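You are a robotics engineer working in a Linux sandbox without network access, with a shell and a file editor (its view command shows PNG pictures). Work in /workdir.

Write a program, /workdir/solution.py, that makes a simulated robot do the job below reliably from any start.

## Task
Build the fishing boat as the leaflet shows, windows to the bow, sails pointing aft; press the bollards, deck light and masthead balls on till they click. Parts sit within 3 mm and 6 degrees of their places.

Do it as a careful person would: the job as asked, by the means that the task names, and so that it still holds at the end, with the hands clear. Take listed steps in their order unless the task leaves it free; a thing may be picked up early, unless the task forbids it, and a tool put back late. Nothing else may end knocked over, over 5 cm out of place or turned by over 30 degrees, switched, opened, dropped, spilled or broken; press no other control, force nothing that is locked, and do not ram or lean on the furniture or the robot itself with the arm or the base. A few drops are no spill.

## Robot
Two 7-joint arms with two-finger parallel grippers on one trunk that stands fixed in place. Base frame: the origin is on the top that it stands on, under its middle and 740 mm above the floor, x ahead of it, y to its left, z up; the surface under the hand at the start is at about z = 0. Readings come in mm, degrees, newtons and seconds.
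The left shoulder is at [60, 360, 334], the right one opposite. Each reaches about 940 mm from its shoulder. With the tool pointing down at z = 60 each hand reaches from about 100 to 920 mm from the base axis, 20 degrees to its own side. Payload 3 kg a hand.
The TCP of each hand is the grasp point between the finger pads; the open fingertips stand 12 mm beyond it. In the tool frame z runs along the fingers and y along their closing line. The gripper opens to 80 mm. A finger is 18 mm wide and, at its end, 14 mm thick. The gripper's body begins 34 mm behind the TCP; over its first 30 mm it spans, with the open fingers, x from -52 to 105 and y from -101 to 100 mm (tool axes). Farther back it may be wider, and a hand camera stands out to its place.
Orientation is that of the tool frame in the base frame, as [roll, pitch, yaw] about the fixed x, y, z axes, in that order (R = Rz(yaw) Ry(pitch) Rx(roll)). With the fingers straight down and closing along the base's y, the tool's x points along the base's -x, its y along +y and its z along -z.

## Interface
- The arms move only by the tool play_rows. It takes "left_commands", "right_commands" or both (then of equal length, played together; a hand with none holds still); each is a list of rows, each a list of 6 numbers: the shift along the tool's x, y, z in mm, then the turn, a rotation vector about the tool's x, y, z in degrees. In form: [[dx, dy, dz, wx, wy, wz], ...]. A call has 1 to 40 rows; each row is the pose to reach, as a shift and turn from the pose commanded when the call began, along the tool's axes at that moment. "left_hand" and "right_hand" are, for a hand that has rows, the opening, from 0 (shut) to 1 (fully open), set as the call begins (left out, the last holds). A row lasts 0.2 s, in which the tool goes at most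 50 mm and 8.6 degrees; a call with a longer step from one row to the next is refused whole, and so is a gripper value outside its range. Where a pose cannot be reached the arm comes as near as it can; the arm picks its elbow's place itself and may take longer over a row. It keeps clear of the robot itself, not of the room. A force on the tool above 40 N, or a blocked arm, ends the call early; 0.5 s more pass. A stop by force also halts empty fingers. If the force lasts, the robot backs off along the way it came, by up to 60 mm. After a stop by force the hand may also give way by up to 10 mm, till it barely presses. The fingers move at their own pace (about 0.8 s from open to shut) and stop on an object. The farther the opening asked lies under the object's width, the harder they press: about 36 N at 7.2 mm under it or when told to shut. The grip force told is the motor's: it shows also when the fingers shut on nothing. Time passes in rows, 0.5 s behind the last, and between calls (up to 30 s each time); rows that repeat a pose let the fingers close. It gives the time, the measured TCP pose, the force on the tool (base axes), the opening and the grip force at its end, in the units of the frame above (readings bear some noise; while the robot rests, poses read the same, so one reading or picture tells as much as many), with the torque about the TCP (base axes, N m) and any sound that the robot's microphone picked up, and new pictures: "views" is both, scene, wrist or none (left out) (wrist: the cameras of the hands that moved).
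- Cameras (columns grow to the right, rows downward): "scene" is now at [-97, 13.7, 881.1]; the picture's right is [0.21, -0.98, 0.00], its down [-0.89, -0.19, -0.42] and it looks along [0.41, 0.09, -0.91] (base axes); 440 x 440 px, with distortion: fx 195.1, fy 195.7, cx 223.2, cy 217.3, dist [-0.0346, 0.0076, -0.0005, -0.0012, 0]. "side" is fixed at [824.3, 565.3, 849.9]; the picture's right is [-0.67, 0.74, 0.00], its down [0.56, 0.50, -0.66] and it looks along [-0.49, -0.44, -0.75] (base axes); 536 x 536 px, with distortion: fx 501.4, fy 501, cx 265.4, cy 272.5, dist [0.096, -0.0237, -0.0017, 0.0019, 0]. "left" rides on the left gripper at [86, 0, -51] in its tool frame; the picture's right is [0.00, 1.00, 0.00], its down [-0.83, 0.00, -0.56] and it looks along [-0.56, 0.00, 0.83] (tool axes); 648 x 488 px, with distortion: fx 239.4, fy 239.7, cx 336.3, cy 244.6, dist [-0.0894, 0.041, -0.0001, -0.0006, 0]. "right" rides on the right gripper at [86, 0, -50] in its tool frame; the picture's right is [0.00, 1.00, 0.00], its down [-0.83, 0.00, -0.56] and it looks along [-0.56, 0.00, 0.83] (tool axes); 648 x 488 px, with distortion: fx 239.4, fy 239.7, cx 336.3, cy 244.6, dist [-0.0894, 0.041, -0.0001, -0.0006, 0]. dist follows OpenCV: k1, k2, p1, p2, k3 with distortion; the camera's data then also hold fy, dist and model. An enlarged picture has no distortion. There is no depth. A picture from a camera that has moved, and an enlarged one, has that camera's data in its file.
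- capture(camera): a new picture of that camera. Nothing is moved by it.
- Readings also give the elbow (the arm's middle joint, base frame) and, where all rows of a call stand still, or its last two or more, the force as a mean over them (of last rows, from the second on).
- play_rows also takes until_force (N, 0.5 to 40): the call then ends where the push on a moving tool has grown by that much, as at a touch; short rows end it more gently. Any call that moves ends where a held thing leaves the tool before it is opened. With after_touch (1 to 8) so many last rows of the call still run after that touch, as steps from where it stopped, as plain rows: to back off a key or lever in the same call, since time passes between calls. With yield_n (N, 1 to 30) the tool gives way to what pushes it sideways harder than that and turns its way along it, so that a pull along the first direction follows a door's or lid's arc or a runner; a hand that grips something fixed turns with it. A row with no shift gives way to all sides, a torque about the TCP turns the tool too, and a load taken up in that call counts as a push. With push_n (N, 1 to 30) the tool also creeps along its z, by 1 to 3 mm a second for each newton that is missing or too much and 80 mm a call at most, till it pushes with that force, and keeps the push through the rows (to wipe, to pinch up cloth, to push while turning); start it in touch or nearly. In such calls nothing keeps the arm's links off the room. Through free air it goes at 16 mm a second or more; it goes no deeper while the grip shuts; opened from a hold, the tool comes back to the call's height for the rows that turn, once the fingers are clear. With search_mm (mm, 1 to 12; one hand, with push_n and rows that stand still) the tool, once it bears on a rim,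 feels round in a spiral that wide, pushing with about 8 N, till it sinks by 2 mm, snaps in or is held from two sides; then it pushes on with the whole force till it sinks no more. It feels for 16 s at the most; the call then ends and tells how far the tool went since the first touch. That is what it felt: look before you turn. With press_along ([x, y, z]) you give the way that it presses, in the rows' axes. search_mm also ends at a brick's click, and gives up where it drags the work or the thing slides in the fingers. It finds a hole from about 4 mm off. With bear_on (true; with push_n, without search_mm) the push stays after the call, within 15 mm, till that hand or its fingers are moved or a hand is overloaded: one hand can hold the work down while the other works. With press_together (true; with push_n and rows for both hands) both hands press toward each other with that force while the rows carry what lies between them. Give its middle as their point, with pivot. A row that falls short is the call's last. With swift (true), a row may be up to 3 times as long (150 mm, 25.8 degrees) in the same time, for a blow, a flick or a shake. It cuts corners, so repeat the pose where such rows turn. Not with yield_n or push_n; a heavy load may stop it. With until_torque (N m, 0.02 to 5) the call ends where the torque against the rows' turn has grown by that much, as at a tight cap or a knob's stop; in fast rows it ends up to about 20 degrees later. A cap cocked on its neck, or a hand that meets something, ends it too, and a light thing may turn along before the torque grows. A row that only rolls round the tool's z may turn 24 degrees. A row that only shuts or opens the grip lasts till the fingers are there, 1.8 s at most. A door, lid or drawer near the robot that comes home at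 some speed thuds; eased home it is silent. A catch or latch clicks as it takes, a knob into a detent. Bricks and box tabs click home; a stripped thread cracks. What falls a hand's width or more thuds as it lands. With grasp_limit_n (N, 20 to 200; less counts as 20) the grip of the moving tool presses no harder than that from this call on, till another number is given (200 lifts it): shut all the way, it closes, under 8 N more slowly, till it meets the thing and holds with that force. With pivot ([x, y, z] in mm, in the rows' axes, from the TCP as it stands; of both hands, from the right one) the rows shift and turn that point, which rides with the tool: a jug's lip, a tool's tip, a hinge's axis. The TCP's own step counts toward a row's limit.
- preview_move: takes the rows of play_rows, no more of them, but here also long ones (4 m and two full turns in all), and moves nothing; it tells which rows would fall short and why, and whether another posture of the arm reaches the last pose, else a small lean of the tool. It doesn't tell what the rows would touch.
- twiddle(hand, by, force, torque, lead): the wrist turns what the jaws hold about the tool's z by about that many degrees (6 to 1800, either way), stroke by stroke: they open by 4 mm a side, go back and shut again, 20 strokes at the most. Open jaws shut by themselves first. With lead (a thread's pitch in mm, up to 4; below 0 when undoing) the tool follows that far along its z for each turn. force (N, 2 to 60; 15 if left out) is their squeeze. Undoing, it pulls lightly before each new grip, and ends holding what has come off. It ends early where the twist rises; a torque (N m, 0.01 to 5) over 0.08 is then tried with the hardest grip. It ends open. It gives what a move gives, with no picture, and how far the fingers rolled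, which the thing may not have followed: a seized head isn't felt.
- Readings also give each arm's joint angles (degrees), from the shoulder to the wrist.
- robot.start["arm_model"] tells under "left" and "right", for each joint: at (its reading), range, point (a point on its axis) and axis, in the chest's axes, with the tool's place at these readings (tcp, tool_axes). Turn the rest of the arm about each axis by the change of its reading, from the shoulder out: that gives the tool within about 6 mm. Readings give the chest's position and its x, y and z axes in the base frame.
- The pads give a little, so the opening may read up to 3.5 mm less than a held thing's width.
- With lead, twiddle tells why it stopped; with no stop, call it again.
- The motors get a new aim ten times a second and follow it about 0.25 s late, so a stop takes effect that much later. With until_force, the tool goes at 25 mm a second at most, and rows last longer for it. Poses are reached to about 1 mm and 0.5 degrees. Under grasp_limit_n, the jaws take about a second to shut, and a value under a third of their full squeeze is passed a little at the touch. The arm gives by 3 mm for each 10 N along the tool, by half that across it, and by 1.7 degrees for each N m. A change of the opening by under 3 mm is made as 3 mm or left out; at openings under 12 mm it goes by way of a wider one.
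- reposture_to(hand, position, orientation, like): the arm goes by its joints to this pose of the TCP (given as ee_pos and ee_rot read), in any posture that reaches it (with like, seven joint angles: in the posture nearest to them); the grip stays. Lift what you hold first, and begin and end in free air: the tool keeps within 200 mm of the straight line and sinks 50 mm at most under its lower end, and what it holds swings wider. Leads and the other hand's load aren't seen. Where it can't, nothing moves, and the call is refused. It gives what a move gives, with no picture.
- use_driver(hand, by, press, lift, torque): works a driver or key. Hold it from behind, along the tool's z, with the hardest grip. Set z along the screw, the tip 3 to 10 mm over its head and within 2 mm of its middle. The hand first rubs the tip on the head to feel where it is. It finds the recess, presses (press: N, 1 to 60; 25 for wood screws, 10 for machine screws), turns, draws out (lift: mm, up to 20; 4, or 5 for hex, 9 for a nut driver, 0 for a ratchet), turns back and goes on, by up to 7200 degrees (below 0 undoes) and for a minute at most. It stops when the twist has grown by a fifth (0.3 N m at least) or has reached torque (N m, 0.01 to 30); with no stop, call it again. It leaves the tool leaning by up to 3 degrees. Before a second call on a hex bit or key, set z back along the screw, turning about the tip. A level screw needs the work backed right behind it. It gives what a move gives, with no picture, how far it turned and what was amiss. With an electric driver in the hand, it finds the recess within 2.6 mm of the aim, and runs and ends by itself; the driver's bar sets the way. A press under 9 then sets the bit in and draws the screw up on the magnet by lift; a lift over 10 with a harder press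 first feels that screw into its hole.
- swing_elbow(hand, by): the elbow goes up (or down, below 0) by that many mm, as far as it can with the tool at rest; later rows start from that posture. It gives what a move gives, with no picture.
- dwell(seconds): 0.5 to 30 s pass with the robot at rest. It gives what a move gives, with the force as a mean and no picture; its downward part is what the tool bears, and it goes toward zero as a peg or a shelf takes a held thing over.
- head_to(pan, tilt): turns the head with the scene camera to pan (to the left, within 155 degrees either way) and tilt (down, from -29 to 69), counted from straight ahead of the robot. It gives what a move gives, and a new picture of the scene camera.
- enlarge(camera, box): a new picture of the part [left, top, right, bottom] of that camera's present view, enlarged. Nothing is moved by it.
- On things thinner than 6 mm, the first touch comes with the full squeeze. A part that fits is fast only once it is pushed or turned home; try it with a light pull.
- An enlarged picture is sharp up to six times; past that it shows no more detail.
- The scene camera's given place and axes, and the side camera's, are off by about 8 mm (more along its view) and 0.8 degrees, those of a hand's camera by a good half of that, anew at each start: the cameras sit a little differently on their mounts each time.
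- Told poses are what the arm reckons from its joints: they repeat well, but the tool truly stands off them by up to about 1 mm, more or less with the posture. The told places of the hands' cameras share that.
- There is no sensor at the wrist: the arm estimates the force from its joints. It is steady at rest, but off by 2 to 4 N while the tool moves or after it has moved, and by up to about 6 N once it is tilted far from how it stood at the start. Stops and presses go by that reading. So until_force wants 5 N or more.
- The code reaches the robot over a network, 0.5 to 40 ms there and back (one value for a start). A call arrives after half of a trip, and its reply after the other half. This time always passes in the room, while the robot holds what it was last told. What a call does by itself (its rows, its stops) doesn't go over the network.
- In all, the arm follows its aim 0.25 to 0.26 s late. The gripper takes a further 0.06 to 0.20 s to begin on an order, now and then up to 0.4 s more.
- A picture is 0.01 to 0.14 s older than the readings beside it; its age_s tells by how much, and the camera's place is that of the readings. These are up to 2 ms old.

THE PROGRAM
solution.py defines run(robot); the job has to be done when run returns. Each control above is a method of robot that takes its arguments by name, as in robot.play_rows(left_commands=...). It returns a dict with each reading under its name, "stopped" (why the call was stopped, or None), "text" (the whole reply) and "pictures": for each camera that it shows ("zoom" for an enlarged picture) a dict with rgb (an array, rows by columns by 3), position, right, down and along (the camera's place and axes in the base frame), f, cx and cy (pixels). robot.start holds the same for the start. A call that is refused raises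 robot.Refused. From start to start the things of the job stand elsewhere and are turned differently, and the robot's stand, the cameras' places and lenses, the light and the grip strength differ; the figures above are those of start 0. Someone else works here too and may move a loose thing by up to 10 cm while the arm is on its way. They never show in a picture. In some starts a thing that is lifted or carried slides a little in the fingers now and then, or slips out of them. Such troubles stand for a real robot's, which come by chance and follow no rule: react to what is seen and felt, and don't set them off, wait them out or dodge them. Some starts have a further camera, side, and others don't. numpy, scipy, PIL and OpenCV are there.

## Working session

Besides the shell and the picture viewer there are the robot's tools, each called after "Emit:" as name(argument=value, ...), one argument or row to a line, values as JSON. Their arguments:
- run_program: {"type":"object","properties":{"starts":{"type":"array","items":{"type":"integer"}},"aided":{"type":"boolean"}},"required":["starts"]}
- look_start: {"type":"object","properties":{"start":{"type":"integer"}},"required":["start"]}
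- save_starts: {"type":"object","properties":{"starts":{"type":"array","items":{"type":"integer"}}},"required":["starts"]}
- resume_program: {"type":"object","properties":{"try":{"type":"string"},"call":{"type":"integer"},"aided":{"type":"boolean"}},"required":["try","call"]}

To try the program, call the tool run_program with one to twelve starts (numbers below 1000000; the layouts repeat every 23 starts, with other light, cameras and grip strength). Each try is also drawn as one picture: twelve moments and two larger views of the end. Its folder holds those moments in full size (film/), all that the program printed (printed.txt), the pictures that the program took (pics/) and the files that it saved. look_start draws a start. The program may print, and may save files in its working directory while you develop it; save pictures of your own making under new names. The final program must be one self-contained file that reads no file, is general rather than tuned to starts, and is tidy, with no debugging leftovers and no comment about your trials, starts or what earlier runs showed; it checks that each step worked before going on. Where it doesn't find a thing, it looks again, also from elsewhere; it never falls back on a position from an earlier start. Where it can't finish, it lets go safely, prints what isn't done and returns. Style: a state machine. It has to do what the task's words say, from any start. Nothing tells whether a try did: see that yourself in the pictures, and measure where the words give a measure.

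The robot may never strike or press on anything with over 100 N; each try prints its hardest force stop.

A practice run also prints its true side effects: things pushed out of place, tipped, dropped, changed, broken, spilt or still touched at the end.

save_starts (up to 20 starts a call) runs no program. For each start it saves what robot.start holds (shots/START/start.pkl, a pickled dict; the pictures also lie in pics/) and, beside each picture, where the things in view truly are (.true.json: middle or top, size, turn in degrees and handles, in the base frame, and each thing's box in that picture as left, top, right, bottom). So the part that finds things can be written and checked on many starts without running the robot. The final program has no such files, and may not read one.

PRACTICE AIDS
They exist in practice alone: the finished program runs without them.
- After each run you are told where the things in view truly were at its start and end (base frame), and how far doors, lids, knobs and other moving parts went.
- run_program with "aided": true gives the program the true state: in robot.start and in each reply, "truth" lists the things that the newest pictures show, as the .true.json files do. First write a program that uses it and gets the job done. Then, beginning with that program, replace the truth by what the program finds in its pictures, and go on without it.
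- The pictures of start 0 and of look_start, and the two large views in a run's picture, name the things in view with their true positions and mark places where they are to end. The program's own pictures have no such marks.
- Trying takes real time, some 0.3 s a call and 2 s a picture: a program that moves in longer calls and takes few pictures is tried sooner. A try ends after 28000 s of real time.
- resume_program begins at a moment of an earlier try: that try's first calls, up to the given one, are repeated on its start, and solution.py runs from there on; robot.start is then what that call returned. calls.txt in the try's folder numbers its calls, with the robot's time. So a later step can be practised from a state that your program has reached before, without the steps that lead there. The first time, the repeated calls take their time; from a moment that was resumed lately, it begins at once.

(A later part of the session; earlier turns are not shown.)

```bash
cd /workdir && echo "OPT['stop']=None" > dev/opt.py && python3 build.py dev/tail.py dev/opt.py && cat > dev/g3.py <<'E'
# find_furniture, old against new hull model, on the head's zooms
import sys,glob,json,os,cv2,pickle,importlib.util,numpy as np
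def mod(p,n):
    s=importlib.util.spec_from_file_location(n,p); m=importlib.util.module_from_spec(s); sys.modules[n]=m; s.loader.exec_module(m); return m
src=open('/workdir/solution.py').read().split('# ======== development')[0]; open('/tmp/new.py','w').write(src)
M=[mod('/workdir/bak/solution_045.py','old'),mod('/tmp/new.py','new')]
st=pickle.load(open('/workdir/shots/5/start.pkl','rb'))
for d in sorted(glob.glob('/workdir/runs/045_*')+glob.glob('/workdir/runs/039_*')):
    j=sorted(glob.glob(d+'/pics/*zoom.json'))[0]; pic=json.load(open(j)); pic['rgb']=cv2.imread(j[:-4]+'png')[...,::-1]; out=''
    for m in M:
        W=m.World(st); S=m.Scout(None,W); W.table[1,0]=700; v=S.balanced(m.View(pic)); got=[]; f=m.settle
        m.settle=lambda *a,**k:(got.append(f(*a,**k)),got[-1])[1]; ok=S.find_furniture(v); m.settle=f
        out+=f' | {ok} {W.hull.pose[:2,3].round()} {m.yaw_of(W.hull.pose):.0f} '+' '.join('%.2f/%.2f'%(g.cover,g.share) for g in got[::2])
    print(d[-4:],out,flush=True)
E
cat > dev/g4.py <<'E'
# planning for a part under the hull's overhang: g4.py RUN
exec(open('/workdir/dev/p2.py').read().split("if __name__=='__main__':\n    only")[0])
for name,loc,way in (('winch drum',(140,29),0),('port bollard',(-160,-30),1),('deck light',(20,59),1),('red side lamp',(135,-22),0),('mast collar',(130,-30),0)):
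    b=load(A[0]); W=b.world; st=next(s for s in STEPS if s.name==name); t0=time.time()
    for s in STEPS[:STEPS.index(st)]: W.parts[s].put(W.hull.pose@frame(s.seat),W.hull); b.todo.remove(s)
    part=W.parts[st]; part.put(W.hull.pose@frame([*loc,0])@st.kind.rests[way][0])
    s=b.survey(); _print(name,s,[q.name for q in STEPS if W.parts[q] in b.cramped],'%.0fs'%(time.time()-t0),flush=True)
    if s is State.MAKE_ROOM: _print(' SLIDE',pp(W.hull.pose),pp(b.berth)); W.hull.put(b.berth)
    b.cramped={}; b.planner.picks_left=4000; _print('  ',tr(b.next_transfer()).split(' q ')[0],'%.0fs'%(time.time()-t0),flush=True)
E
(timeout 560 python3 dev/g4.py 36_115 > /tmp/g4.txt 2>&1 &) ; timeout 500 python3 dev/g3.py; sleep 100; cat /tmp/g4.txt
```

```text
1000  | True [249.  42.] -89 0.81/0.75 0.65/0.65 | True [249.  42.] -89 0.85/0.75 0.65/0.65
1001  | True [293.  11.] -88 0.82/0.75 0.88/0.61 | True [293.  11.] -88 0.88/0.75 0.88/0.61
1002  | True [273. -19.] -89 0.83/0.76 0.89/0.75 | True [273. -19.] -89 0.89/0.76 0.89/0.75
1003  | True [278.  80.] 91 0.74/0.72 0.67/0.65 | True [278.  80.] 91 0.79/0.72 0.67/0.65
1004  | True [273.  81.] -96 0.83/0.77 0.85/0.70 | True [273.  81.] -96 0.89/0.77 0.85/0.70
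1005  | True [282. -22.] -90 0.76/0.70 0.86/0.71 | True [282. -22.] -90 0.82/0.70 0.86/0.71
1006  | True [232.  75.] -87 0.70/0.71 0.60/0.44 | True [232.  75.] -87 0.75/0.72 0.60/0.45
1007  | True [185.  74.] 61 0.75/0.68 0.70/0.68 | True [186.  75.] 61 0.78/0.67 0.70/0.68
1008  | True [280. -15.] -91 0.82/0.78 0.85/0.69 | True [280. -15.] -91 0.88/0.78 0.85/0.69
1009  | True [260. -64.] -95 0.80/0.74 0.89/0.68 | True [260. -64.] -95 0.85/0.74 0.89/0.68
1010  | True [277.  -6.] -90 0.82/0.70 0.87/0.72 | True [277.  -6.] -90 0.87/0.70 0.87/0.72
1011  | True [163. -86.] -74 0.75/0.73 0.87/0.73 | True [163. -86.] -74 0.78/0.73 0.87/0.73
1012  | True [295.  30.] -90 0.76/0.79 0.89/0.80 | True [295.  29.] -90 0.82/0.79 0.89/0.80
1013  | True [349.  62.] 89 0.84/0.75 0.88/0.68 | True [348.  62.] 89 0.87/0.75 0.88/0.68
1014  | True [287. 108.] -88 0.77/0.76 0.87/0.70 | True [287. 108.] -88 0.84/0.76 0.87/0.70
1015  | True [280.  57.] -90 0.77/0.75 0.64/0.61 | True [280.  56.] -90 0.83/0.75 0.64/0.61
1016  | True [225.  25.] -104 0.80/0.76 0.90/0.74 | True [225.  26.] -104 0.85/0.77 0.90/0.74
1017  | True [293. 115.] -93 0.81/0.76 0.86/0.69 | True [293. 115.] -93 0.87/0.76 0.86/0.69
1018  | True [270.  77.] -90 0.81/0.75 0.85/0.66 | True [270.  77.] -90 0.87/0.75 0.85/0.66
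1019  | True [283.   9.] -90 0.82/0.72 0.74/0.63 | True [283.   9.] -90 0.88/0.72 0.74/0.63
1020  | True [296.  71.] -87 0.81/0.71 0.87/0.69 | True [296.  71.] -87 0.88/0.71 0.87/0.69
1021  | True [246.  92.] -89 0.80/0.77 0.85/0.64 | True [246.  92.] -89 0.86/0.77 0.85/0.64
winch drum State.PLAN [] 37s
   ASIDE winch drum left cost 12.5 (pick 12.3 place 0.2) w22/36 grip [ 5.9  0.  18.3][0, 0, 0, -1, 0, -7] tilt 33 slant 34/33 42s
```

```bash
cd /workdir && cp -r src bak/src_25 && cat > dev/opt.py <<'E'
ATTEMPTS=22
OPT['drops']=[['port bollard','orange fish load','teal fish load','deckhouse','smokestack'],['wheelhouse','wheelhouse','cabin roof','deck light','red side lamp'],['green side lamp','mast collar','aft mast','fore mast','fore masthead ball']]
OPT['lift']=0.5
OPT['seed']=11
E
python3 build.py dev/tail.py dev/opt.py; rm -rf runs/039_*/pics runs/044_*/pics; sleep 60; cat /tmp/g4.txt
```

```text
winch drum State.PLAN [] 37s
   ASIDE winch drum left cost 12.5 (pick 12.3 place 0.2) w22/36 grip [ 5.9  0.  18.3][0, 0, 0, -1, 0, -7] tilt 33 slant 34/33 42s
port bollard State.MAKE_ROOM ['port bollard'] 94s
 SLIDE (284.02 40.38 -0.00 | yaw -90.0 lean 0.0) (304.02 5.74 0.00 | yaw -90.0 lean 0.0)
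   ASIDE port bollard right cost 21.0 (pick 7.4 place 12.2) w15/27 grip [-8.1  0.   8.8][0, 0, 0, 0, 0, 0] tilt 98 slant 12/12 149s
```

Emit:
run_program(
  starts=[1012,1015,1018,208,209,211,214,216,218,220,222,225],
  aided=true,
)

```text
start 1012: the program ran to its end; ended at 1356 s after 993 calls; force stops 0; side effects: none; picture: runs/046_start1012/film.png
truly, at the start (base frame, mm): boat hull middle [285.0, 39.0, 68.0], turned -90.0 degrees; deckhouse middle [132.0, -169.0, 13.0], turned -37.0 degrees; wheelhouse middle [432.0, -172.0, 16.0], turned -67.0 degrees; cabin roof middle [278.0, -305.0, 8.0], turned -59.0 degrees; red side lamp middle [362.0, 593.0, 9.0], turned -5.0 degrees; green side lamp middle [371.0, 528.0, 9.0], turned -174.0 degrees; smokestack middle [400.0, -322.0, 23.0], turned 97.0 degrees; teal fish load middle [105.0, -67.0, 12.0], turned -122.0 degrees; orange fish load middle [537.0, -184.0, 12.0], turned 130.0 degrees; winch drum middle [486.0, 61.0, 11.0], turned 165.0 degrees; mast middle [474.0, 205.0, 82.0], turned -88.0 degrees; orange sail middle [403.0, 239.0, 54.0], turned -88.0 degrees; mast middle [469.0, 355.0, 82.0], turned -88.0 degrees; white sail middle [399.0, 342.0, 48.0], turned -88.0 degrees; mast collar middle [390.0, 415.0, 8.0], turned -80.0 degrees; deck light middle [410.0, -95.0, 8.0], turned 17.0 degrees
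truly, at the end (base frame, mm): boat hull middle [285.0, 39.0, 68.0], turned -90.0 degrees; deckhouse middle [285.0, 107.0, 75.0], turned -90.0 degrees; wheelhouse middle [285.0, 83.0, 104.0], turned -90.0 degrees; cabin roof middle [285.0, 83.0, 128.0], turned -95.0 degrees; red side lamp middle [306.0, 81.0, 137.0], turned 83.0 degrees; green side lamp middle [265.0, 85.0, 137.0], turned 31.0 degrees; smokestack middle [285.0, 131.0, 111.0], turned 61.0 degrees; teal fish load middle [285.0, 28.0, 74.0], turned -90.0 degrees; orange fish load middle [286.0, -10.0, 74.0], turned 90.0 degrees; winch drum middle [285.0, -100.0, 73.0], turned 94.0 degrees; mast middle [284.0, -60.0, 132.0], turned -106.0 degrees; orange sail middle [284.0, -25.0, 143.0], turned -89.0 degrees; mast middle [285.0, 177.0, 132.0], turned -80.0 degrees; white sail middle [286.0, 202.0, 134.0], turned -91.0 degrees; mast collar middle [285.0, -62.0, 94.0], turned -104.0 degrees; deck light middle [285.0, 83.0, 140.0], turned 135.0 degrees
left 0 real 2272 | 6 [388] carry: a part slipped in the left hand; [665] take: a part slipped in the left hand; [707] take: a part slipped in the left hand; [755] take: a part slipped in the left hand

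start 1015: the program ran to its end; ended at 1262 s after 840 calls; force stops 0; side effects: none; picture: runs/046_start1015/film.png
truly, at the start (base frame, mm): boat hull middle [288.0, 55.0, 68.0], turned -90.0 degrees; deckhouse middle [217.0, -316.0, 13.0], turned 109.0 degrees; wheelhouse middle [456.0, -49.0, 16.0], turned 26.0 degrees; cabin roof middle [95.0, -175.0, 8.0], turned -119.0 degrees; red side lamp middle [429.0, 352.0, 9.0], turned 16.0 degrees; green side lamp middle [176.0, 403.0, 9.0], turned -78.0 degrees; smokestack middle [450.0, -247.0, 23.0], turned 58.0 degrees; teal fish load middle [429.0, -143.0, 12.0], turned -3.0 degrees; orange fish load middle [408.0, 70.0, 12.0], turned 96.0 degrees; winch drum middle [278.0, -207.0, 11.0], turned -127.0 degrees; mast middle [363.0, 430.0, 82.0], turned -66.0 degrees; orange sail middle [284.0, 434.0, 54.0], turned -66.0 degrees; mast middle [301.0, 567.0, 82.0], turned -66.0 degrees; white sail middle [242.0, 528.0, 48.0], turned -66.0 degrees; mast collar middle [491.0, 255.0, 8.0], turned -74.0 degrees; deck light middle [81.0, 43.0, 8.0], turned -80.0 degrees
truly, at the end (base frame, mm): boat hull middle [288.0, 55.0, 68.0], turned -90.0 degrees; deckhouse middle [287.0, 122.0, 75.0], turned -89.0 degrees; wheelhouse middle [287.0, 99.0, 104.0], turned -90.0 degrees; cabin roof middle [287.0, 98.0, 128.0], turned -89.0 degrees; red side lamp middle [308.0, 99.0, 137.0], turned -73.0 degrees; green side lamp middle [266.0, 98.0, 137.0], turned -4.0 degrees; smokestack middle [287.0, 146.0, 111.0], turned 118.0 degrees; teal fish load middle [288.0, 42.0, 74.0], turned 91.0 degrees; orange fish load middle [288.0, 5.0, 74.0], turned 90.0 degrees; winch drum middle [289.0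, -85.0, 73.0], turned 159.0 degrees; mast middle [288.0, -45.0, 132.0], turned -121.0 degrees; orange sail middle [288.0, -9.0, 143.0], turned -89.0 degrees; mast middle [287.0, 192.0, 132.0], turned -146.0 degrees; white sail middle [287.0, 216.0, 133.0], turned -89.0 degrees; mast collar middle [289.0, -46.0, 94.0], turned -91.0 degrees; deck light middle [288.0, 99.0, 139.0], turned -74.0 degrees
left 0 real 2486 | 9 [522] carry: a part slipped in the left hand; [551] plan: no way to bring the green side lamp to its place; [604] plan: no way to bring the green side lamp to its place; [635] plan: no way to bring the green side lamp to its place

start 1018: the program ran to its end; ended at 1090 s after 742 calls; force stops 0; side effects: none; picture: runs/046_start1018/film.png
truly, at the start (base frame, mm): boat hull middle [287.0, 90.0, 68.0], turned -90.0 degrees; deckhouse middle [254.0, -197.0, 13.0], turned 1.0 degrees; wheelhouse middle [412.0, -202.0, 16.0], turned 171.0 degrees; cabin roof middle [46.0, -187.0, 8.0], turned -123.0 degrees; red side lamp middle [456.0, 266.0, 9.0], turned 133.0 degrees; green side lamp middle [190.0, 363.0, 9.0], turned 37.0 degrees; smokestack middle [461.0, -358.0, 23.0], turned -77.0 degrees; teal fish load middle [151.0, -91.0, 12.0], turned -122.0 degrees; orange fish load middle [479.0, -227.0, 12.0], turned -25.0 degrees; winch drum middle [161.0, 6.0, 11.0], turned 101.0 degrees; mast middle [442.0, 375.0, 82.0], turned -97.0 degrees; orange sail middle [377.0, 419.0, 54.0], turned -97.0 degrees; mast middle [460.0, 524.0, 82.0], turned -97.0 degrees; white sail middle [390.0, 522.0, 48.0], turned -97.0 degrees; mast collar middle [298.0, 448.0, 8.0], turned 40.0 degrees; deck light middle [259.0, -399.0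, 8.0], turned -132.0 degrees
truly, at the end (base frame, mm): boat hull middle [287.0, 90.0, 68.0], turned -90.0 degrees; deckhouse middle [287.0, 158.0, 75.0], turned 90.0 degrees; wheelhouse middle [287.0, 134.0, 104.0], turned -89.0 degrees; cabin roof middle [287.0, 134.0, 128.0], turned -89.0 degrees; red side lamp middle [308.0, 134.0, 137.0], turned 89.0 degrees; green side lamp middle [142.0, 426.0, 9.0], turned 43.0 degrees; smokestack middle [287.0, 181.0, 111.0], turned 127.0 degrees; teal fish load middle [288.0, 79.0, 74.0], turned -90.0 degrees; orange fish load middle [288.0, 41.0, 74.0], turned -90.0 degrees; winch drum middle [288.0, -49.0, 73.0], turned 116.0 degrees; mast middle [289.0, -9.0, 132.0], turned -148.0 degrees; orange sail middle [288.0, 26.0, 143.0], turned -89.0 degrees; mast middle [286.0, 228.0, 132.0], turned -165.0 degrees; white sail middle [286.0, 252.0, 133.0], turned -90.0 degrees; mast collar middle [288.0, -11.0, 94.0], turned 175.0 degrees; deck light middle [287.0, 134.0, 139.0], turned 7.0 degrees
left 1 real 2167 | 16 [736] plan: no way to bring the green side lamp to its place; [738] plan: no way to bring the green side lamp to its place; [739] plan: no way to bring the green side lamp to its place; [740] plan: no way to bring the green side lamp to its place

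start 208: the program ran to its end; ended at 1051 s after 858 calls; force stops 0; side effects: none; picture: runs/046_start208/film.png
truly, at the start (base frame, mm): boat hull middle [330.0, 69.0, 68.0], turned 89.0 degrees; deckhouse middle [82.0, -149.0, 13.0], turned 102.0 degrees; wheelhouse middle [243.0, -348.0, 16.0], turned 153.0 degrees; cabin roof middle [130.0, 91.0, 8.0], turned -104.0 degrees; red side lamp middle [494.0, 340.0, 9.0], turned 6.0 degrees; green side lamp middle [539.0, 441.0, 9.0], turned -77.0 degrees; smokestack middle [441.0, -44.0, 23.0], turned -34.0 degrees; teal fish load middle [455.0, -293.0, 12.0], turned 68.0 degrees; orange fish load middle [494.0, 33.0, 12.0], turned 107.0 degrees; winch drum middle [374.0, -221.0, 11.0], turned 99.0 degrees; mast middle [436.0, 346.0, 82.0], turned -89.0 degrees; orange sail middle [366.0, 381.0, 54.0], turned -89.0 degrees; mast middle [434.0, 496.0, 82.0], turned -89.0 degrees; white sail middle [364.0, 485.0, 48.0], turned -89.0 degrees; mast collar middle [472.0, 247.0, 8.0], turned 25.0 degrees; deck light middle [445.0, -214.0, 8.0], turned -63.0 degrees
truly, at the end (base frame, mm): boat hull middle [330.0, 69.0, 68.0], turned 89.0 degrees; deckhouse middle [328.0, 1.0, 75.0], turned -91.0 degrees; wheelhouse middle [329.0, 25.0, 104.0], turned 89.0 degrees; cabin roof middle [329.0, 25.0, 128.0], turned 88.0 degrees; red side lamp middle [301.0, 21.0, 137.0], turned -25.0 degrees; green side lamp middle [350.0, 24.0, 137.0], turned -78.0 degrees; smokestack middle [328.0, -22.0, 111.0], turned -126.0 degrees; teal fish load middle [330.0, 80.0, 74.0], turned 89.0 degrees; orange fish load middle [330.0, 119.0, 74.0], turned -91.0 degrees; winch drum middle [332.0, 208.0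, 73.0], turned 83.0 degrees; mast middle [331.0, 168.0, 132.0], turned -103.0 degrees; orange sail middle [330.0, 132.0, 143.0], turned 89.0 degrees; mast middle [328.0, -69.0, 132.0], turned -154.0 degrees; white sail middle [327.0, -93.0, 133.0], turned 88.0 degrees; mast collar middle [331.0, 169.0, 94.0], turned 8.0 degrees; deck light middle [329.0, 25.0, 139.0], turned 29.0 degrees
left 0 real 1822 | 3 [238] take: a part slipped in the right hand; [420] carry: a part slipped in the left hand; [736] take: a part slipped in the left hand

start 209: the program ran to its end; ended at 1020 s after 759 calls; force stops 0; side effects: none; picture: runs/046_start209/film.png
truly, at the start (base frame, mm): boat hull middle [282.0, 99.0, 68.0], turned -88.0 degrees; deckhouse middle [138.0, -198.0, 13.0], turned 69.0 degrees; wheelhouse middle [261.0, -379.0, 16.0], turned -7.0 degrees; cabin roof middle [148.0, -36.0, 8.0], turned 168.0 degrees; red side lamp middle [265.0, 487.0, 9.0], turned 96.0 degrees; green side lamp middle [289.0, 374.0, 9.0], turned -94.0 degrees; smokestack middle [506.0, -252.0, 23.0], turned 171.0 degrees; teal fish load middle [247.0, -154.0, 12.0], turned -38.0 degrees; orange fish load middle [393.0, -53.0, 12.0], turned -159.0 degrees; winch drum middle [414.0, 94.0, 11.0], turned -105.0 degrees; mast middle [430.0, 359.0, 82.0], turned -92.0 degrees; orange sail middle [361.0, 397.0, 54.0], turned -92.0 degrees; mast middle [435.0, 509.0, 82.0], turned -92.0 degrees; white sail middle [365.0, 501.0, 48.0], turned -92.0 degrees; mast collar middle [215.0, 336.0, 8.0], turned 19.0 degrees; deck light middle [245.0, -223.0, 8.0], turned 83.0 degrees
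truly, at the end (base frame, mm): boat hull middle [282.0, 99.0, 68.0], turned -88.0 degrees; deckhouse middle [280.0, 166.0, 75.0], turned -88.0 degrees; wheelhouse middle [281.0, 143.0, 104.0], turned -88.0 degrees; cabin roof middle [281.0, 143.0, 128.0], turned 93.0 degrees; red side lamp middle [302.0, 144.0, 137.0], turned 18.0 degrees; green side lamp middle [261.0, 142.0, 137.0], turned -122.0 degrees; smokestack middle [279.0, 190.0, 111.0], turned 79.0 degrees; teal fish load middle [283.0, 88.0, 74.0], turned -87.0 degrees; orange fish load middle [285.0, 49.0, 74.0], turned 93.0 degrees; winch drum middle [288.0, -40.0, 73.0], turned -148.0 degrees; mast middle [287.0, 0.0, 132.0], turned -135.0 degrees; orange sail middle [285.0, 35.0, 143.0], turned -87.0 degrees; mast middle [277.0, 237.0, 132.0], turned -152.0 degrees; white sail middle [276.0, 261.0, 133.0], turned -89.0 degrees; mast collar middle [287.0, -2.0, 94.0], turned -112.0 degrees; deck light middle [281.0, 143.0, 139.0], turned -7.0 degrees
left 0 real 1936 | 4 [189] take: a part slipped in the left hand; [259] carry: a part slipped in the right hand; [416] take: a part slipped in the left hand; [665] take: a part slipped in the left hand

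start 211: the program ran to its end; ended at 1206 s after 809 calls; force stops 0; side effects: none; picture: runs/046_start211/film.png
truly, at the start (base frame, mm): boat hull middle [223.0, 17.0, 68.0], turned -103.0 degrees; deckhouse middle [260.0, -296.0, 13.0], turned -148.0 degrees; wheelhouse middle [18.0, -147.0, 16.0], turned -131.0 degrees; cabin roof middle [421.0, -183.0, 8.0], turned -1.0 degrees; red side lamp middle [169.0, 243.0, 9.0], turned -1.0 degrees; green side lamp middle [288.0, 237.0, 9.0], turned 96.0 degrees; smokestack middle [374.0, -10.0, 23.0], turned 39.0 degrees; teal fish load middle [250.0, -388.0, 12.0], turned 104.0 degrees; orange fish load middle [494.0, -175.0, 12.0], turned 157.0 degrees; winch drum middle [398.0, -259.0, 11.0], turned -18.0 degrees; mast middle [448.0, 264.0, 82.0], turned -94.0 degrees; orange sail middle [380.0, 304.0, 54.0], turned -94.0 degrees; mast middle [458.0, 413.0, 82.0], turned -94.0 degrees; white sail middle [388.0, 408.0, 48.0], turned -94.0 degrees; mast collar middle [236.0, 397.0, 8.0], turned -71.0 degrees; deck light middle [166.0, -383.0, 8.0], turned -143.0 degrees
truly, at the end (base frame, mm): boat hull middle [223.0, 18.0, 68.0], turned -104.0 degrees; deckhouse middle [239.0, 84.0, 75.0], turned -103.0 degrees; wheelhouse middle [233.0, 60.0, 104.0], turned -104.0 degrees; cabin roof middle [233.0, 60.0, 128.0], turned 71.0 degrees; red side lamp middle [253.0, 53.0, 137.0], turned 11.0 degrees; green side lamp middle [214.0, 67.0, 137.0], turned 124.0 degrees; smokestack middle [244.0, 106.0, 111.0], turned 41.0 degrees; teal fish load middle [221.0, 7.0, 74.0], turned 77.0 degrees; orange fish load middle [212.0, -31.0, 74.0], turned -103.0 degrees; winch drum middle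 [190.0, -118.0, 73.0], turned -106.0 degrees; mast middle [200.0, -79.0, 132.0], turned -133.0 degrees; orange sail middle [209.0, -45.0, 143.0], turned -105.0 degrees; mast middle [255.0, 152.0, 132.0], turned -147.0 degrees; white sail middle [261.0, 175.0, 133.0], turned -104.0 degrees; mast collar middle [199.0, -80.0, 94.0], turned -130.0 degrees; deck light middle [233.0, 60.0, 140.0], turned -134.0 degrees
left 0 real 2351 | 11 [466] take: the fingers didn't get round the part; [467] approach: no free way for the right arm; [472] approach: no free way for the right arm; [531] take: a part slipped in the right hand

start 214: the program ran to its end; ended at 1209 s after 906 calls; force stops 0; side effects: none; picture: runs/046_start214/film.png
truly, at the start (base frame, mm): boat hull middle [285.0, 39.0, 68.0], turned -90.0 degrees; deckhouse middle [149.0, -214.0, 13.0], turned 20.0 degrees; wheelhouse middle [97.0, -18.0, 16.0], turned 168.0 degrees; cabin roof middle [283.0, -199.0, 8.0], turned 127.0 degrees; red side lamp middle [172.0, 104.0, 9.0], turned 11.0 degrees; green side lamp middle [156.0, 272.0, 9.0], turned -146.0 degrees; smokestack middle [379.0, -442.0, 23.0], turned -139.0 degrees; teal fish load middle [463.0, -261.0, 12.0], turned -27.0 degrees; orange fish load middle [345.0, -301.0, 12.0], turned 32.0 degrees; winch drum middle [287.0, -291.0, 11.0], turned -14.0 degrees; mast middle [317.0, 334.0, 82.0], turned -104.0 degrees; orange sail middle [257.0, 386.0, 54.0], turned -104.0 degrees; mast middle [352.0, 480.0, 82.0], turned -104.0 degrees; white sail middle [282.0, 487.0, 48.0], turned -104.0 degrees; mast collar middle [534.0, 451.0, 8.0], turned 109.0 degrees; deck light middle [412.0, -13.0, 8.0], turned 101.0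 degrees
truly, at the end (base frame, mm): boat hull middle [285.0, 39.0, 68.0], turned -90.0 degrees; deckhouse middle [286.0, 106.0, 75.0], turned -90.0 degrees; wheelhouse middle [285.0, 83.0, 104.0], turned -90.0 degrees; cabin roof middle [285.0, 83.0, 128.0], turned -92.0 degrees; red side lamp middle [305.0, 82.0, 137.0], turned 10.0 degrees; green side lamp middle [151.0, 353.0, 9.0], turned -53.0 degrees; smokestack middle [285.0, 130.0, 111.0], turned -20.0 degrees; teal fish load middle [286.0, 27.0, 74.0], turned 90.0 degrees; orange fish load middle [286.0, -11.0, 74.0], turned -91.0 degrees; winch drum middle [285.0, -100.0, 73.0], turned 58.0 degrees; mast middle [285.0, -60.0, 132.0], turned -20.0 degrees; orange sail middle [284.0, -24.0, 143.0], turned -90.0 degrees; mast middle [285.0, 177.0, 132.0], turned -168.0 degrees; white sail middle [285.0, 201.0, 133.0], turned -90.0 degrees; mast collar middle [285.0, -61.0, 94.0], turned 50.0 degrees; deck light middle [285.0, 83.0, 139.0], turned 15.0 degrees
left 1 real 2716 | 14 [897] plan: no way to bring the green side lamp to its place; [902] plan: no way to bring the green side lamp to its place; [903] plan: no way to bring the green side lamp to its place; [904] plan: no way to bring the green side lamp to its place

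start 216: the program ran to its end; ended at 1151 s after 885 calls; force stops 0; side effects: none; picture: runs/046_start216/film.png
truly, at the start (base frame, mm): boat hull middle [272.0, 96.0, 68.0], turned -88.0 degrees; deckhouse middle [323.0, -319.0, 13.0], turned 134.0 degrees; wheelhouse middle [41.0, -188.0, 16.0], turned -138.0 degrees; cabin roof middle [280.0, -149.0, 8.0], turned 18.0 degrees; red side lamp middle [514.0, 158.0, 9.0], turned -64.0 degrees; green side lamp middle [265.0, 398.0, 9.0], turned -100.0 degrees; smokestack middle [375.0, -156.0, 23.0], turned 108.0 degrees; teal fish load middle [465.0, -163.0, 12.0], turned 118.0 degrees; orange fish load middle [563.0, -292.0, 12.0], turned 23.0 degrees; winch drum middle [144.0, -209.0, 11.0], turned 142.0 degrees; mast middle [415.0, 346.0, 82.0], turned -88.0 degrees; orange sail middle [343.0, 379.0, 54.0], turned -88.0 degrees; mast middle [408.0, 496.0, 82.0], turned -88.0 degrees; white sail middle [339.0, 483.0, 48.0], turned -88.0 degrees; mast collar middle [171.0, 358.0, 8.0], turned -156.0 degrees; deck light middle [465.0, 156.0, 8.0], turned 172.0 degrees
truly, at the end (base frame, mm): boat hull middle [272.0, 96.0, 68.0], turned -88.0 degrees; deckhouse middle [270.0, 164.0, 75.0], turned -88.0 degrees; wheelhouse middle [271.0, 141.0, 104.0], turned -87.0 degrees; cabin roof middle [271.0, 141.0, 128.0], turned 93.0 degrees; red side lamp middle [291.0, 142.0, 137.0], turned -77.0 degrees; green side lamp middle [250.0, 139.0, 137.0], turned -68.0 degrees; smokestack middle [269.0, 187.0, 111.0], turned 170.0 degrees; teal fish load middle [273.0, 85.0, 74.0], turned 93.0 degrees; orange fish load middle [274.0, 46.0, 74.0], turned 92.0 degrees; winch drum middle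 [276.0, -43.0, 73.0], turned -141.0 degrees; mast middle [275.0, -3.0, 132.0], turned -88.0 degrees; orange sail middle [273.0, 33.0, 143.0], turned -87.0 degrees; mast middle [268.0, 234.0, 132.0], turned -134.0 degrees; white sail middle [267.0, 258.0, 133.0], turned -89.0 degrees; mast collar middle [275.0, -4.0, 94.0], turned -88.0 degrees; deck light middle [270.0, 140.0, 139.0], turned 4.0 degrees
left 0 real 1976 | 4 [106] take: the fingers didn't get round the part; [329] carry: a part slipped in the right hand; [351] take: a part slipped in the right hand; [678] carry: a part slipped in the right hand

start 218: the program ran to its end; ended at 1283 s after 875 calls; force stops 0; side effects: none; picture: runs/046_start218/film.png
truly, at the start (base frame, mm): boat hull middle [258.0, 48.0, 68.0], turned -89.0 degrees; deckhouse middle [443.0, -336.0, 13.0], turned -78.0 degrees; wheelhouse middle [249.0, -294.0, 16.0], turned -93.0 degrees; cabin roof middle [521.0, -177.0, 8.0], turned 100.0 degrees; red side lamp middle [390.0, 169.0, 9.0], turned -25.0 degrees; green side lamp middle [391.0, 92.0, 9.0], turned 151.0 degrees; smokestack middle [412.0, -151.0, 23.0], turned -150.0 degrees; teal fish load middle [390.0, -63.0, 12.0], turned 108.0 degrees; orange fish load middle [355.0, -172.0, 12.0], turned 10.0 degrees; winch drum middle [155.0, -72.0, 11.0], turned 137.0 degrees; mast middle [338.0, 399.0, 82.0], turned -87.0 degrees; orange sail middle [266.0, 431.0, 54.0], turned -87.0 degrees; mast middle [330.0, 549.0, 82.0], turned -87.0 degrees; white sail middle [260.0, 535.0, 48.0], turned -87.0 degrees; mast collar middle [498.0, 440.0, 8.0], turned 72.0 degrees; deck light middle [298.0, -392.0, 8.0], turned -27.0 degrees
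truly, at the end (base frame, mm): boat hull middle [258.0, 48.0, 68.0], turned -89.0 degrees; deckhouse middle [257.0, 115.0, 75.0], turned -89.0 degrees; wheelhouse middle [258.0, 92.0, 104.0], turned -89.0 degrees; cabin roof middle [258.0, 91.0, 128.0], turned 91.0 degrees; red side lamp middle [279.0, 92.0, 137.0], turned -10.0 degrees; green side lamp middle [238.0, 91.0, 137.0], turned -177.0 degrees; smokestack middle [257.0, 138.0, 111.0], turned -104.0 degrees; teal fish load middle [259.0, 36.0, 74.0], turned 90.0 degrees; orange fish load middle [259.0, -3.0, 74.0], turned -90.0 degrees; winch drum middle [261.0, -92.0, 73.0], turned -139.0 degrees; mast middle [260.0, -52.0, 132.0], turned 34.0 degrees; orange sail middle [259.0, -17.0, 143.0], turned -88.0 degrees; mast middle [256.0, 185.0, 132.0], turned -83.0 degrees; white sail middle [256.0, 210.0, 134.0], turned -89.0 degrees; mast collar middle [260.0, -54.0, 94.0], turned 49.0 degrees; deck light middle [258.0, 91.0, 139.0], turned 16.0 degrees
left 0 real 2450 | 6 [347] take: a part slipped in the left hand; [414] carry: a part slipped in the right hand; [570] carry: a part slipped in the left hand; [590] take: a part slipped in the right hand

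start 220: the program ran to its end; ended at 1008 s after 737 calls; force stops 0; side effects: none; picture: runs/046_start220/film.png
truly, at the start (base frame, mm): boat hull middle [285.0, -10.0, 68.0], turned -90.0 degrees; deckhouse middle [273.0, -457.0, 13.0], turned -104.0 degrees; wheelhouse middle [388.0, -214.0, 16.0], turned -150.0 degrees; cabin roof middle [399.0, -114.0, 8.0], turned 87.0 degrees; red side lamp middle [114.0, -28.0, 9.0], turned 122.0 degrees; green side lamp middle [221.0, 343.0, 9.0], turned 119.0 degrees; smokestack middle [423.0, -290.0, 23.0], turned 166.0 degrees; teal fish load middle [235.0, -312.0, 12.0], turned -103.0 degrees; orange fish load middle [492.0, -184.0, 12.0], turned 180.0 degrees; winch drum middle [58.0, -113.0, 11.0], turned -57.0 degrees; mast middle [456.0, 275.0, 82.0], turned -101.0 degrees; orange sail middle [395.0, 324.0, 54.0], turned -101.0 degrees; mast middle [485.0, 422.0, 82.0], turned -101.0 degrees; white sail middle [414.0, 425.0, 48.0], turned -101.0 degrees; mast collar middle [166.0, 128.0, 8.0], turned -72.0 degrees; deck light middle [126.0, -98.0, 8.0], turned 5.0 degrees
truly, at the end (base frame, mm): boat hull middle [285.0, -10.0, 68.0], turned -90.0 degrees; deckhouse middle [284.0, 57.0, 75.0], turned 90.0 degrees; wheelhouse middle [285.0, 34.0, 104.0], turned -90.0 degrees; cabin roof middle [285.0, 34.0, 128.0], turned 90.0 degrees; red side lamp middle [305.0, 34.0, 137.0], turned 106.0 degrees; green side lamp middle [265.0, 34.0, 137.0], turned 150.0 degrees; smokestack middle [285.0, 81.0, 111.0], turned -150.0 degrees; teal fish load middle [285.0, -22.0, 74.0], turned 90.0 degrees; orange fish load middle [286.0, -59.0, 74.0], turned -89.0 degrees; winch drum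 middle [285.0, -150.0, 73.0], turned -102.0 degrees; mast middle [285.0, -111.0, 132.0], turned -76.0 degrees; orange sail middle [284.0, -76.0, 144.0], turned -89.0 degrees; mast middle [285.0, 127.0, 132.0], turned -179.0 degrees; white sail middle [284.0, 152.0, 133.0], turned -89.0 degrees; mast collar middle [285.0, -112.0, 94.0], turned 137.0 degrees; deck light middle [285.0, 34.0, 139.0], turned -26.0 degrees
left 0 real 1717 | 4 [88] take: the part is not where it was; [217] take: a part slipped in the left hand; [425] carry: a part slipped in the left hand; [550] take: a part slipped in the left hand

start 222: the program ran to its end; ended at 667 s after 368 calls; force stops 1, the hardest at 45 N; side effects: none; picture: runs/046_start222/film.png
truly, at the start (base frame, mm): boat hull middle [268.0, 93.0, 68.0], turned -96.0 degrees; deckhouse middle [209.0, -266.0, 13.0], turned 116.0 degrees; wheelhouse middle [225.0, -166.0, 16.0], turned -6.0 degrees; cabin roof middle [315.0, -393.0, 8.0], turned 175.0 degrees; red side lamp middle [378.0, 45.0, 9.0], turned -175.0 degrees; green side lamp middle [263.0, 454.0, 9.0], turned 68.0 degrees; smokestack middle [72.0, -52.0, 23.0], turned -66.0 degrees; teal fish load middle [475.0, -65.0, 12.0], turned -49.0 degrees; orange fish load middle [410.0, -222.0, 12.0], turned -121.0 degrees; winch drum middle [445.0, 78.0, 11.0], turned 164.0 degrees; mast middle [481.0, 364.0, 82.0], turned -106.0 degrees; orange sail middle [423.0, 417.0, 54.0], turned -106.0 degrees; mast middle [521.0, 508.0, 82.0], turned -106.0 degrees; white sail middle [451.0, 517.0, 48.0], turned -106.0 degrees; mast collar middle [152.0, 146.0, 8.0], turned 5.0 degrees; deck light middle [63.0, -109.0, 8.0], turned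 172.0 degrees
truly, at the end (base frame, mm): boat hull middle [283.0, 65.0, 68.0], turned -109.0 degrees; deckhouse middle [143.0, -304.0, 13.0], turned 131.0 degrees; wheelhouse middle [225.0, -166.0, 16.0], turned -6.0 degrees; cabin roof middle [315.0, -393.0, 8.0], turned 175.0 degrees; red side lamp middle [378.0, 45.0, 9.0], turned -175.0 degrees; green side lamp middle [263.0, 454.0, 9.0], turned 68.0 degrees; smokestack middle [72.0, -52.0, 23.0], turned -66.0 degrees; teal fish load middle [279.0, 54.0, 74.0], turned -109.0 degrees; orange fish load middle [267.0, 19.0, 74.0], turned -109.0 degrees; winch drum middle [237.0, -66.0, 73.0], turned 115.0 degrees; mast middle [481.0, 364.0, 82.0], turned -106.0 degrees; orange sail middle [423.0, 417.0, 54.0], turned -106.0 degrees; mast middle [521.0, 508.0, 82.0], turned -106.0 degrees; white sail middle [451.0, 517.0, 48.0], turned -106.0 degrees; mast collar middle [152.0, 146.0, 8.0], turned 5.0 degrees; deck light middle [63.0, -109.0, 8.0], turned 172.0 degrees
left 14 real 2260 | 7 [292] take: the grip missed the part; [310] take: the grip missed the part; [334] take: the grip missed the part; [354] take: the grip missed the part

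start 225: the program ran to its end; ended at 1116 s after 762 calls; force stops 0; side effects: none; picture: runs/046_start225/film.png
truly, at the start (base frame, mm): boat hull middle [195.0, 75.0, 68.0], turned 62.0 degrees; deckhouse middle [479.0, -138.0, 13.0], turned 93.0 degrees; wheelhouse middle [439.0, -321.0, 16.0], turned 87.0 degrees; cabin roof middle [444.0, -417.0, 8.0], turned 73.0 degrees; red side lamp middle [366.0, 126.0, 9.0], turned 80.0 degrees; green side lamp middle [391.0, 237.0, 9.0], turned -151.0 degrees; smokestack middle [151.0, -152.0, 23.0], turned -17.0 degrees; teal fish load middle [97.0, -201.0, 12.0], turned -13.0 degrees; orange fish load middle [229.0, -230.0, 12.0], turned 102.0 degrees; winch drum middle [632.0, -158.0, 11.0], turned 164.0 degrees; mast middle [339.0, 328.0, 82.0], turned -80.0 degrees; orange sail middle [264.0, 351.0, 54.0], turned -80.0 degrees; mast middle [314.0, 476.0, 82.0], turned -80.0 degrees; white sail middle [247.0, 454.0, 48.0], turned -80.0 degrees; mast collar middle [528.0, 348.0, 8.0], turned -134.0 degrees; deck light middle [303.0, -499.0, 8.0], turned -166.0 degrees
truly, at the end (base frame, mm): boat hull middle [195.0, 75.0, 68.0], turned 62.0 degrees; deckhouse middle [164.0, 14.0, 75.0], turned -118.0 degrees; wheelhouse middle [175.0, 36.0, 104.0], turned 62.0 degrees; cabin roof middle [175.0, 36.0, 128.0], turned -119.0 degrees; red side lamp middle [157.0, 45.0, 137.0], turned 112.0 degrees; green side lamp middle [193.0, 26.0, 137.0], turned -149.0 degrees; smokestack middle [153.0, -6.0, 111.0], turned -15.0 degrees; teal fish load middle [201.0, 85.0, 74.0], turned 61.0 degrees; orange fish load middle [218.0, 118.0, 74.0], turned 62.0 degrees; winch drum middle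 [261.0, 198.0, 73.0], turned -179.0 degrees; mast middle [242.0, 164.0, 132.0], turned -90.0 degrees; orange sail middle [225.0, 133.0, 144.0], turned 62.0 degrees; mast middle [131.0, -46.0, 132.0], turned -100.0 degrees; white sail middle [119.0, -68.0, 134.0], turned 62.0 degrees; mast collar middle [242.0, 165.0, 94.0], turned 55.0 degrees; deck light middle [175.0, 36.0, 139.0], turned -22.0 degrees
left 0 real 2149 | 3 [225] take: a part slipped in the right hand; [300] carry: a part slipped in the left hand; [645] take: a part slipped in the right hand
```

```bash
cd /workdir && cat /tmp/g4.txt | tail -8; bash dev/seg.sh 46_208 416 440 | cut -c1-190 | head -50; python3 dev/tt.py 46_1012 380 993 "cabin roof" | head -20; python3 dev/tt.py 46_211 300 809 "cabin roof" | head
```

```text
 SLIDE (284.02 40.38 -0.00 | yaw -90.0 lean 0.0) (304.02 5.74 0.00 | yaw -90.0 lean 0.0)
   ASIDE port bollard right cost 21.0 (pick 7.4 place 12.2) w15/27 grip [-8.1  0.   8.8][0, 0, 0, 0, 0, 0] tilt 98 slant 12/12 149s
deck light State.PLAN [] 14s
   ASIDE deck light left cost 13.2 (pick 11.4 place 1.7) w16/28 grip [ 4.  -0.  15.8][0, 0, 0, 0, 0, 0] tilt 41 slant 41/41 21s
red side lamp State.PLAN [] 13s
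   ASIDE red side lamp left cost 34.3 (pick 26.2 place 1.3) w13/26 grip [-1.3 -0.  15.8][0, 0, 0, 0, 0, 0] tilt 39 slant 39/39 18s
mast collar State.PLAN [] 16s
   ASIDE mast collar left cost 30.6 (pick 26.9 place 3.7) w19/64 grip [-9.4 -0.  16.5][-4, 15, 2, 5, 0, 14] tilt 25 slant 25/25 47s
[416] l rows1 [0. 0 0. 0 0. 0.] left_hand=0 -> [494.9, 339.9, 15.0] F [-0.3, 1.5, 0.1] w 12.2 22.7
[417] l rows7 [ 19. -0.1 -73.1 0 0. 0 ] -> [494.7, 339.0, 91.5] F [0.7, 0.2, 0.4] w 12.2 22.9
[417] == carry red side lamp t=537 m307
[418] FORCED DROP red side lamp (506.23 231.13 361.56 | yaw 88.1 lean 7.5)
[419] l rows3 [0. 0 0. 0 0. 0.] left_hand=0.24 -> [506.7, 233.0, 376.1] F [0.2, 0.4, -0.9] w 19.1 0.1 heard: thud, thud
[420] l rows1 [0. 0 0. 0 0. 0.] left_hand=0 -> [506.7, 232.9, 376.1] F [0.2, 0.4, -0.9] w 0 17.5
[420] BLOCKED a part slipped in the left hand
[420] == recover red side lamp t=541 m307
[421] l rows1 [0. 0 0. 0 0. 0.] left_hand=0 -> [506.7, 232.9, 376.1] F [0.2, 0.4, -0.9] w 0 17.6
[421] == search red side lamp t=542 m307
[421] next_target: [470. 270. 0.] missing ['red side lamp']
[424] identify: [361.5 194. 12. ] r7 STRANGER
[424] == search red side lamp t=543 m307
[424] next_target: [340. 80. 0.] missing ['red side lamp']
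[427] identify: [489.6 -74.5 12. ] r13
[428] identify: [328.3 30.3 132. ] r23 STRANGER
[428] == search red side lamp t=546 m307
[428] == survey red side lamp t=546 m307
[428] transfer: right cost 2.9 (pick 1.9 place 0.5) w13/25 grip [ 0 0. 14.5] tilt 0 slant 0/0 q [ 35. 20. -2. 134. 1. 26. -13.] -> [ 58. -2. -1. 145. 0 38. 43.] z 142 idle 0
[428] transfer: left cost 2.1 (pick 1.4 place 0.7) w13/25 grip [0 0 14.5] tilt 0 slant 0/0 q [ -1. 16. -8. 140. 6. 24. 1.] -> [ 56. -4. -7. 147. -1. 37. 64.] z 142 idle 0
[428] transfer: left cost 4.2 (pick 2.1 place 2.0) w10/22 grip [ 0 0. 116.] tilt 0 slant 0/0 q [ 3. -17. -1. 159. 0 38. -57.] -> [ 35. -30. 1. 165. 0 45. -41.] z 178 idle 0
[428] transfer: left cost 2.6 (pick 1.9 place 0.7) w10/22 grip [ 0 0 116.] tilt 0 slant 0/0 q [-15. -13. -5. 155. -2. 38. 12.] -> [ 60. 0 -2. 134. 0 46. 87.] z 178 idle 0
[428] transfer: left cost 11.7 (pick 2.8 place 9.0) w19/31 grip [-1. 0 15.2] tilt 15 slant 15/15 q [ 18. 14. -2. 141. -5. 41. -10.] -> [ 35. -22. 0 154. 1. 63. 3.] z 175 idle 
[428] transfer: right cost 6.4 (pick 1.8 place 4.1) w16/28 grip [ 0 0. 86.] tilt 0 slant 0/0 q [ 68. 51. -2. 64. 2. 65. -25.] -> [ 12. 15. 55. 110. -14. 62. -197.] z 187 idle 
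[428] transfer: left cost 9.7 (pick 5.1 place 4.5) w16/28 grip [ 0 0. 70.] tilt 0 slant 0/0 q [ 106. 38. -111. 166. 55. 45. 35.] -> [ 60. -5. -2. 130. 0 55. -33.] z 177 idle 0
[428] transfer: left cost 5.4 (pick 3.5 place 1.8) w15/27 grip [ 0 0. 14.] tilt 0 slant 0/0 q [ 0 2. 12. 164. -1. 14. -76.] -> [ 35. -34. 1. 163. 0 51. -101.] z 206 idle 0
[428] transfer: left cost 1.9 (pick 1.7 place 0.3) w15/27 grip [0 0 14.] tilt 0 slant 0/0 q [ 48. 16. -25. 142. 17. 24. -21.] -> [ 62. -2. -4. 133. 0 49. -33.] z 206 idle 0
[428] == plan red side lamp t=546 m307
[428] transfer: right cost 2.9 (pick 1.9 place 0.5) w13/25 grip [ 0 0. 14.5] tilt 0 slant 0/0 q [ 35. 20. -2. 134. 1. 26. -13.] -> [ 58. -2. -1. 145. 0 38. 43.] z 142 idle 0
[428] == approach red side lamp t=546 m307
[433] r rows1 [0. 0 0. 0 0. 0.] right_hand=0.31 -> [490.9, -76.2, 90.1] F [-0.5, -1.7, 2.0] w 23.2 0.1
[435] find_again: (490.01 -73.03 0.00 | yaw 0 lean 0)
[435] == take red side lamp t=559 m307
[436] r rows4 [-1.6 2.9 40.3 0.3 -0.1 -0.1] uf=10 -> [489.8, -73.5, 49.5] F [-2.0, -0.4, 1.3] w 23.2 0.2
[437] triangulate: 2 (489.95 -73.11 0.11 | yaw 45.0 lean 0) [-0.19, 0.24, 49.24]
[438] r rows7 [-0.2 0.2 34.7 0 0.2 -0.2] uf=10 -> [490.4, -73.4, 14.8] F [-0.3, 0.4, 3.2] w 23.2 0.1
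[439] triangulate: 3 (489.83 -73.17 0.27 | yaw 45.0 lean 0) [0.25, 0.53, 14.0]
[440] r rows1 [0. 0 0. 0 0. 0.] right_hand=0 -> [490.3, -73.3, 14.8] F [-0.4, 0.3, 3.3] w 12.2 23.2
46_1012 380 cabin ro [285, 83, 128] y-90 t0
46_211 300 cabin ro [421, -183, 8] y-1 t0 | 339 cabin ro [420, -183, 83] y-1 t0 | 340 cabin ro [233, 62, 178] y77 t0 | 344 cabin ro [234, 60, 146] y77 t1 | 346 cabin ro [234, 61, 139] y77 t0 | 347 cabin ro [234, 60, 134] y77 t0 | 349 cabin ro [234, 61, 131] y77 t0 | 354 cabin ro [234, 60, 128] y77 t0
```

```bash
cd /workdir && bash dev/seg.sh 46_208 441 462 | grep -v transfer | cut -c1-170 | head -30; cat dev/tt.py; python3 dev/tt.py 46_208 440 860 "red side lamp" | cut -c1-900; python3 - <<'E'
import sys; sys.argv=['x']
exec(open('/workdir/dev/ev.py').read())
for run,name in (('46_1012','cabin roof'),('46_211','cabin roof'),('46_208','red side lamp')):
    last=None; o=[]
    for c in calls_of(run):
        if isinstance(c[3],dict):
            for t in c[3].get('truth') or []:
                if t['name']==name and t['centre'][2]>120 and t['centre'][2]<140:
                    k=(round(t['yaw']),*np.round(t['centre'][:2]).astype(int).tolist())
                    if last is None or np.abs(np.subtract(k,last)).max()>1: o.append((c[0],k)); last=k
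    _print(run,o)
E
```

```text
[441] r rows7 [ 0 -0.4 -75. 0 0. 0 ] -> [489.5, -73.3, 89.7] F [-2.0, -1.4, -0.8] w 12.2 23.0
[441] == carry red side lamp t=567 m307
[444] measure_grip: [0, 0, 0.1, 0, 0, 0] share 0.48 0.45 part (307.18 23.89 177.93 | yaw 14.1 lean 0.3)
[444] == sight red side lamp t=570 m307
[446] measure_seat: (307.76 24.80 127.52 | yaw 89.0 lean 0) hull (329.40 67.40 -0.42 | yaw 89.0 lean 0)
[446] == aim red side lamp t=570 m307
[447] r rows6 [-0.7 0.7 40.4 0.2 0.2 0 ] uf=14 -> [308.3, 25.2, 151.8] F [-2.3, -0.9, 1.6] w 12.2 23.2
[448] measure_grip: [0, 0, 0, 0, 0, 0] share 0.51 0.51 part (308.15 24.89 137.45 | yaw 14.2 lean 0.4)
[448] == set_on red side lamp t=573 m307
[449] r rows5 [0 0 7.4 0 0. 0 ] uf=7 -> [308.4, 25.4, 149.6] F [-0.6, -1.2, 3.7] w 12.2 23.7 stopped in row 5 (right hand): the force on the tool changed by as much as wa
[450] r rows1 [-0.2 -0.1 1.4 0 0. 0 ] -> [308.5, 25.5, 149.6] F [-0.9, -1.6, 5.3] w 12.2 23.2
[451] r rows1 [-0.2 -0.1 1.4 0 0. 0 ] -> [308.6, 25.4, 149.5] F [-2.0, -1.1, 9.4] w 12.2 23.1
[452] r rows1 [0 0 1.4 0 0. 0 ] -> [308.8, 25.4, 149.5] F [-2.4, -1.8, 11.7] w 12.2 23.4
[453] r rows1 [ 0 -0.1 1.4 0 0. 0 ] -> [309.3, 25.6, 149.2] F [-2.8, -2.4, 14.2] w 12.2 23.3
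[454] r rows1 [ 0.1 -0.2 1.4 0 0. 0 ] -> [309.3, 25.8, 149.1] F [-1.7, -3.1, 18.3] w 12.2 22.9
[455] r rows1 [ 0 0 -5.2 0 0. 0 ] -> [309.2, 25.4, 149.3] F [-0.2, -0.2, 6.0] w 12.2 23.2
[456] measure_grip: [0, 0, 0, 0, 0, 0] share 0.46 0.46 part (308.72 25.39 135.12 | yaw 14.1 lean 0.2)
[456] == lift_off red side lamp t=579 m307
[457] r rows4 [ 0.1 -0.1 -42.7 0 0. 0 ] -> [308.7, 24.2, 190.4] F [-1.0, 1.0, 1.9] w 12.2 23.0
[457] == sight red side lamp t=580 m307
[459] measure_seat: (308.39 24.62 127.61 | yaw 88.9 lean 0) hull (329.61 67.28 -0.50 | yaw 89.0 lean 0)
[459] == aim red side lamp t=580 m307
[460] r rows5 [-1.8 0.7 38.2 -0.2 -0.3 0 ] uf=14 -> [310, 25.1, 152.8] F [-1.0, -0.2, -0.2] w 12.2 22.8
[461] measure_grip: [0, 0, 0, 0, 0, 0] share 0.50 0.50 part (309.52 25.26 138.51 | yaw 14.1 lean 0.3)
[461] == set_on red side lamp t=582 m307
[462] r rows6 [ 0 0 8.4 0 0. 0 ] uf=7 -> [310.3, 26.0, 149.6] F [-0.3, -1.1, 0.8] w 12.2 22.9 stopped in row 5 (right hand): the force on the tool changed by as much as w
# tt.py RUN from to "name"... : changes of the true poses over the run (exact names), at most 14 lines
exec(open('/workdir/dev/ev.py').read())
for run in runs(A[0]):
    seen=[]; out=[]
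    for c in calls_of(run):
        if int(A[1])<=c[0]<=int(A[2]) and isinstance(c[3],dict) and c[3].get('truth'):
            for t in c[3]['truth']:
                if t['name'] in A[3:]:
                    key=np.r_[t['centre'],(t.get('tilt') or 0)/2]
                    if not any(n==t['name'] and np.abs(k-key).max()<3 for n,k in seen[-6:]):
                        seen.append((t['name'],key)); out.append(f"{c[0]} {t['name'][:8]} {np.int_(t['centre']).tolist()} y{t.get('yaw'):.0f} t{t.get('tilt')}")
    _print(run,' | '.join(out[-14:]))
46_208 447 red side [306, 25, 146] y-23 t180 | 450 red side [307, 25, 143] y-23 t180 | 470 red side [308, 24, 182] y-23 t180 | 483 red side [304, 23, 180] y-23 t180 | 496 red side [306, 26, 179] y-23 t180 | 509 red side [306, 22, 177] y-23 t180 | 514 red side [310, 26, 146] y-23 t180 | 517 red side [310, 26, 143] y-23 t180 | 524 red side [310, 26, 175] y-23 t179 | 527 red side [304, 23, 146] y-23 t180 | 529 red side [304, 24, 143] y-23 t180 | 536 red side [301, 22, 141] y-25 t173 | 541 red side [301, 21, 137] y-25 t173 | 544 red side [301, 21, 137] y-25 t180
46_1012 [(371, (-90, 285, 83)), (650, (-95, 285, 83))]
46_211 [(346, (77, 234, 61)), (515, (71, 233, 60))]
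46_208 [(540, (-25, 301, 21))]
```

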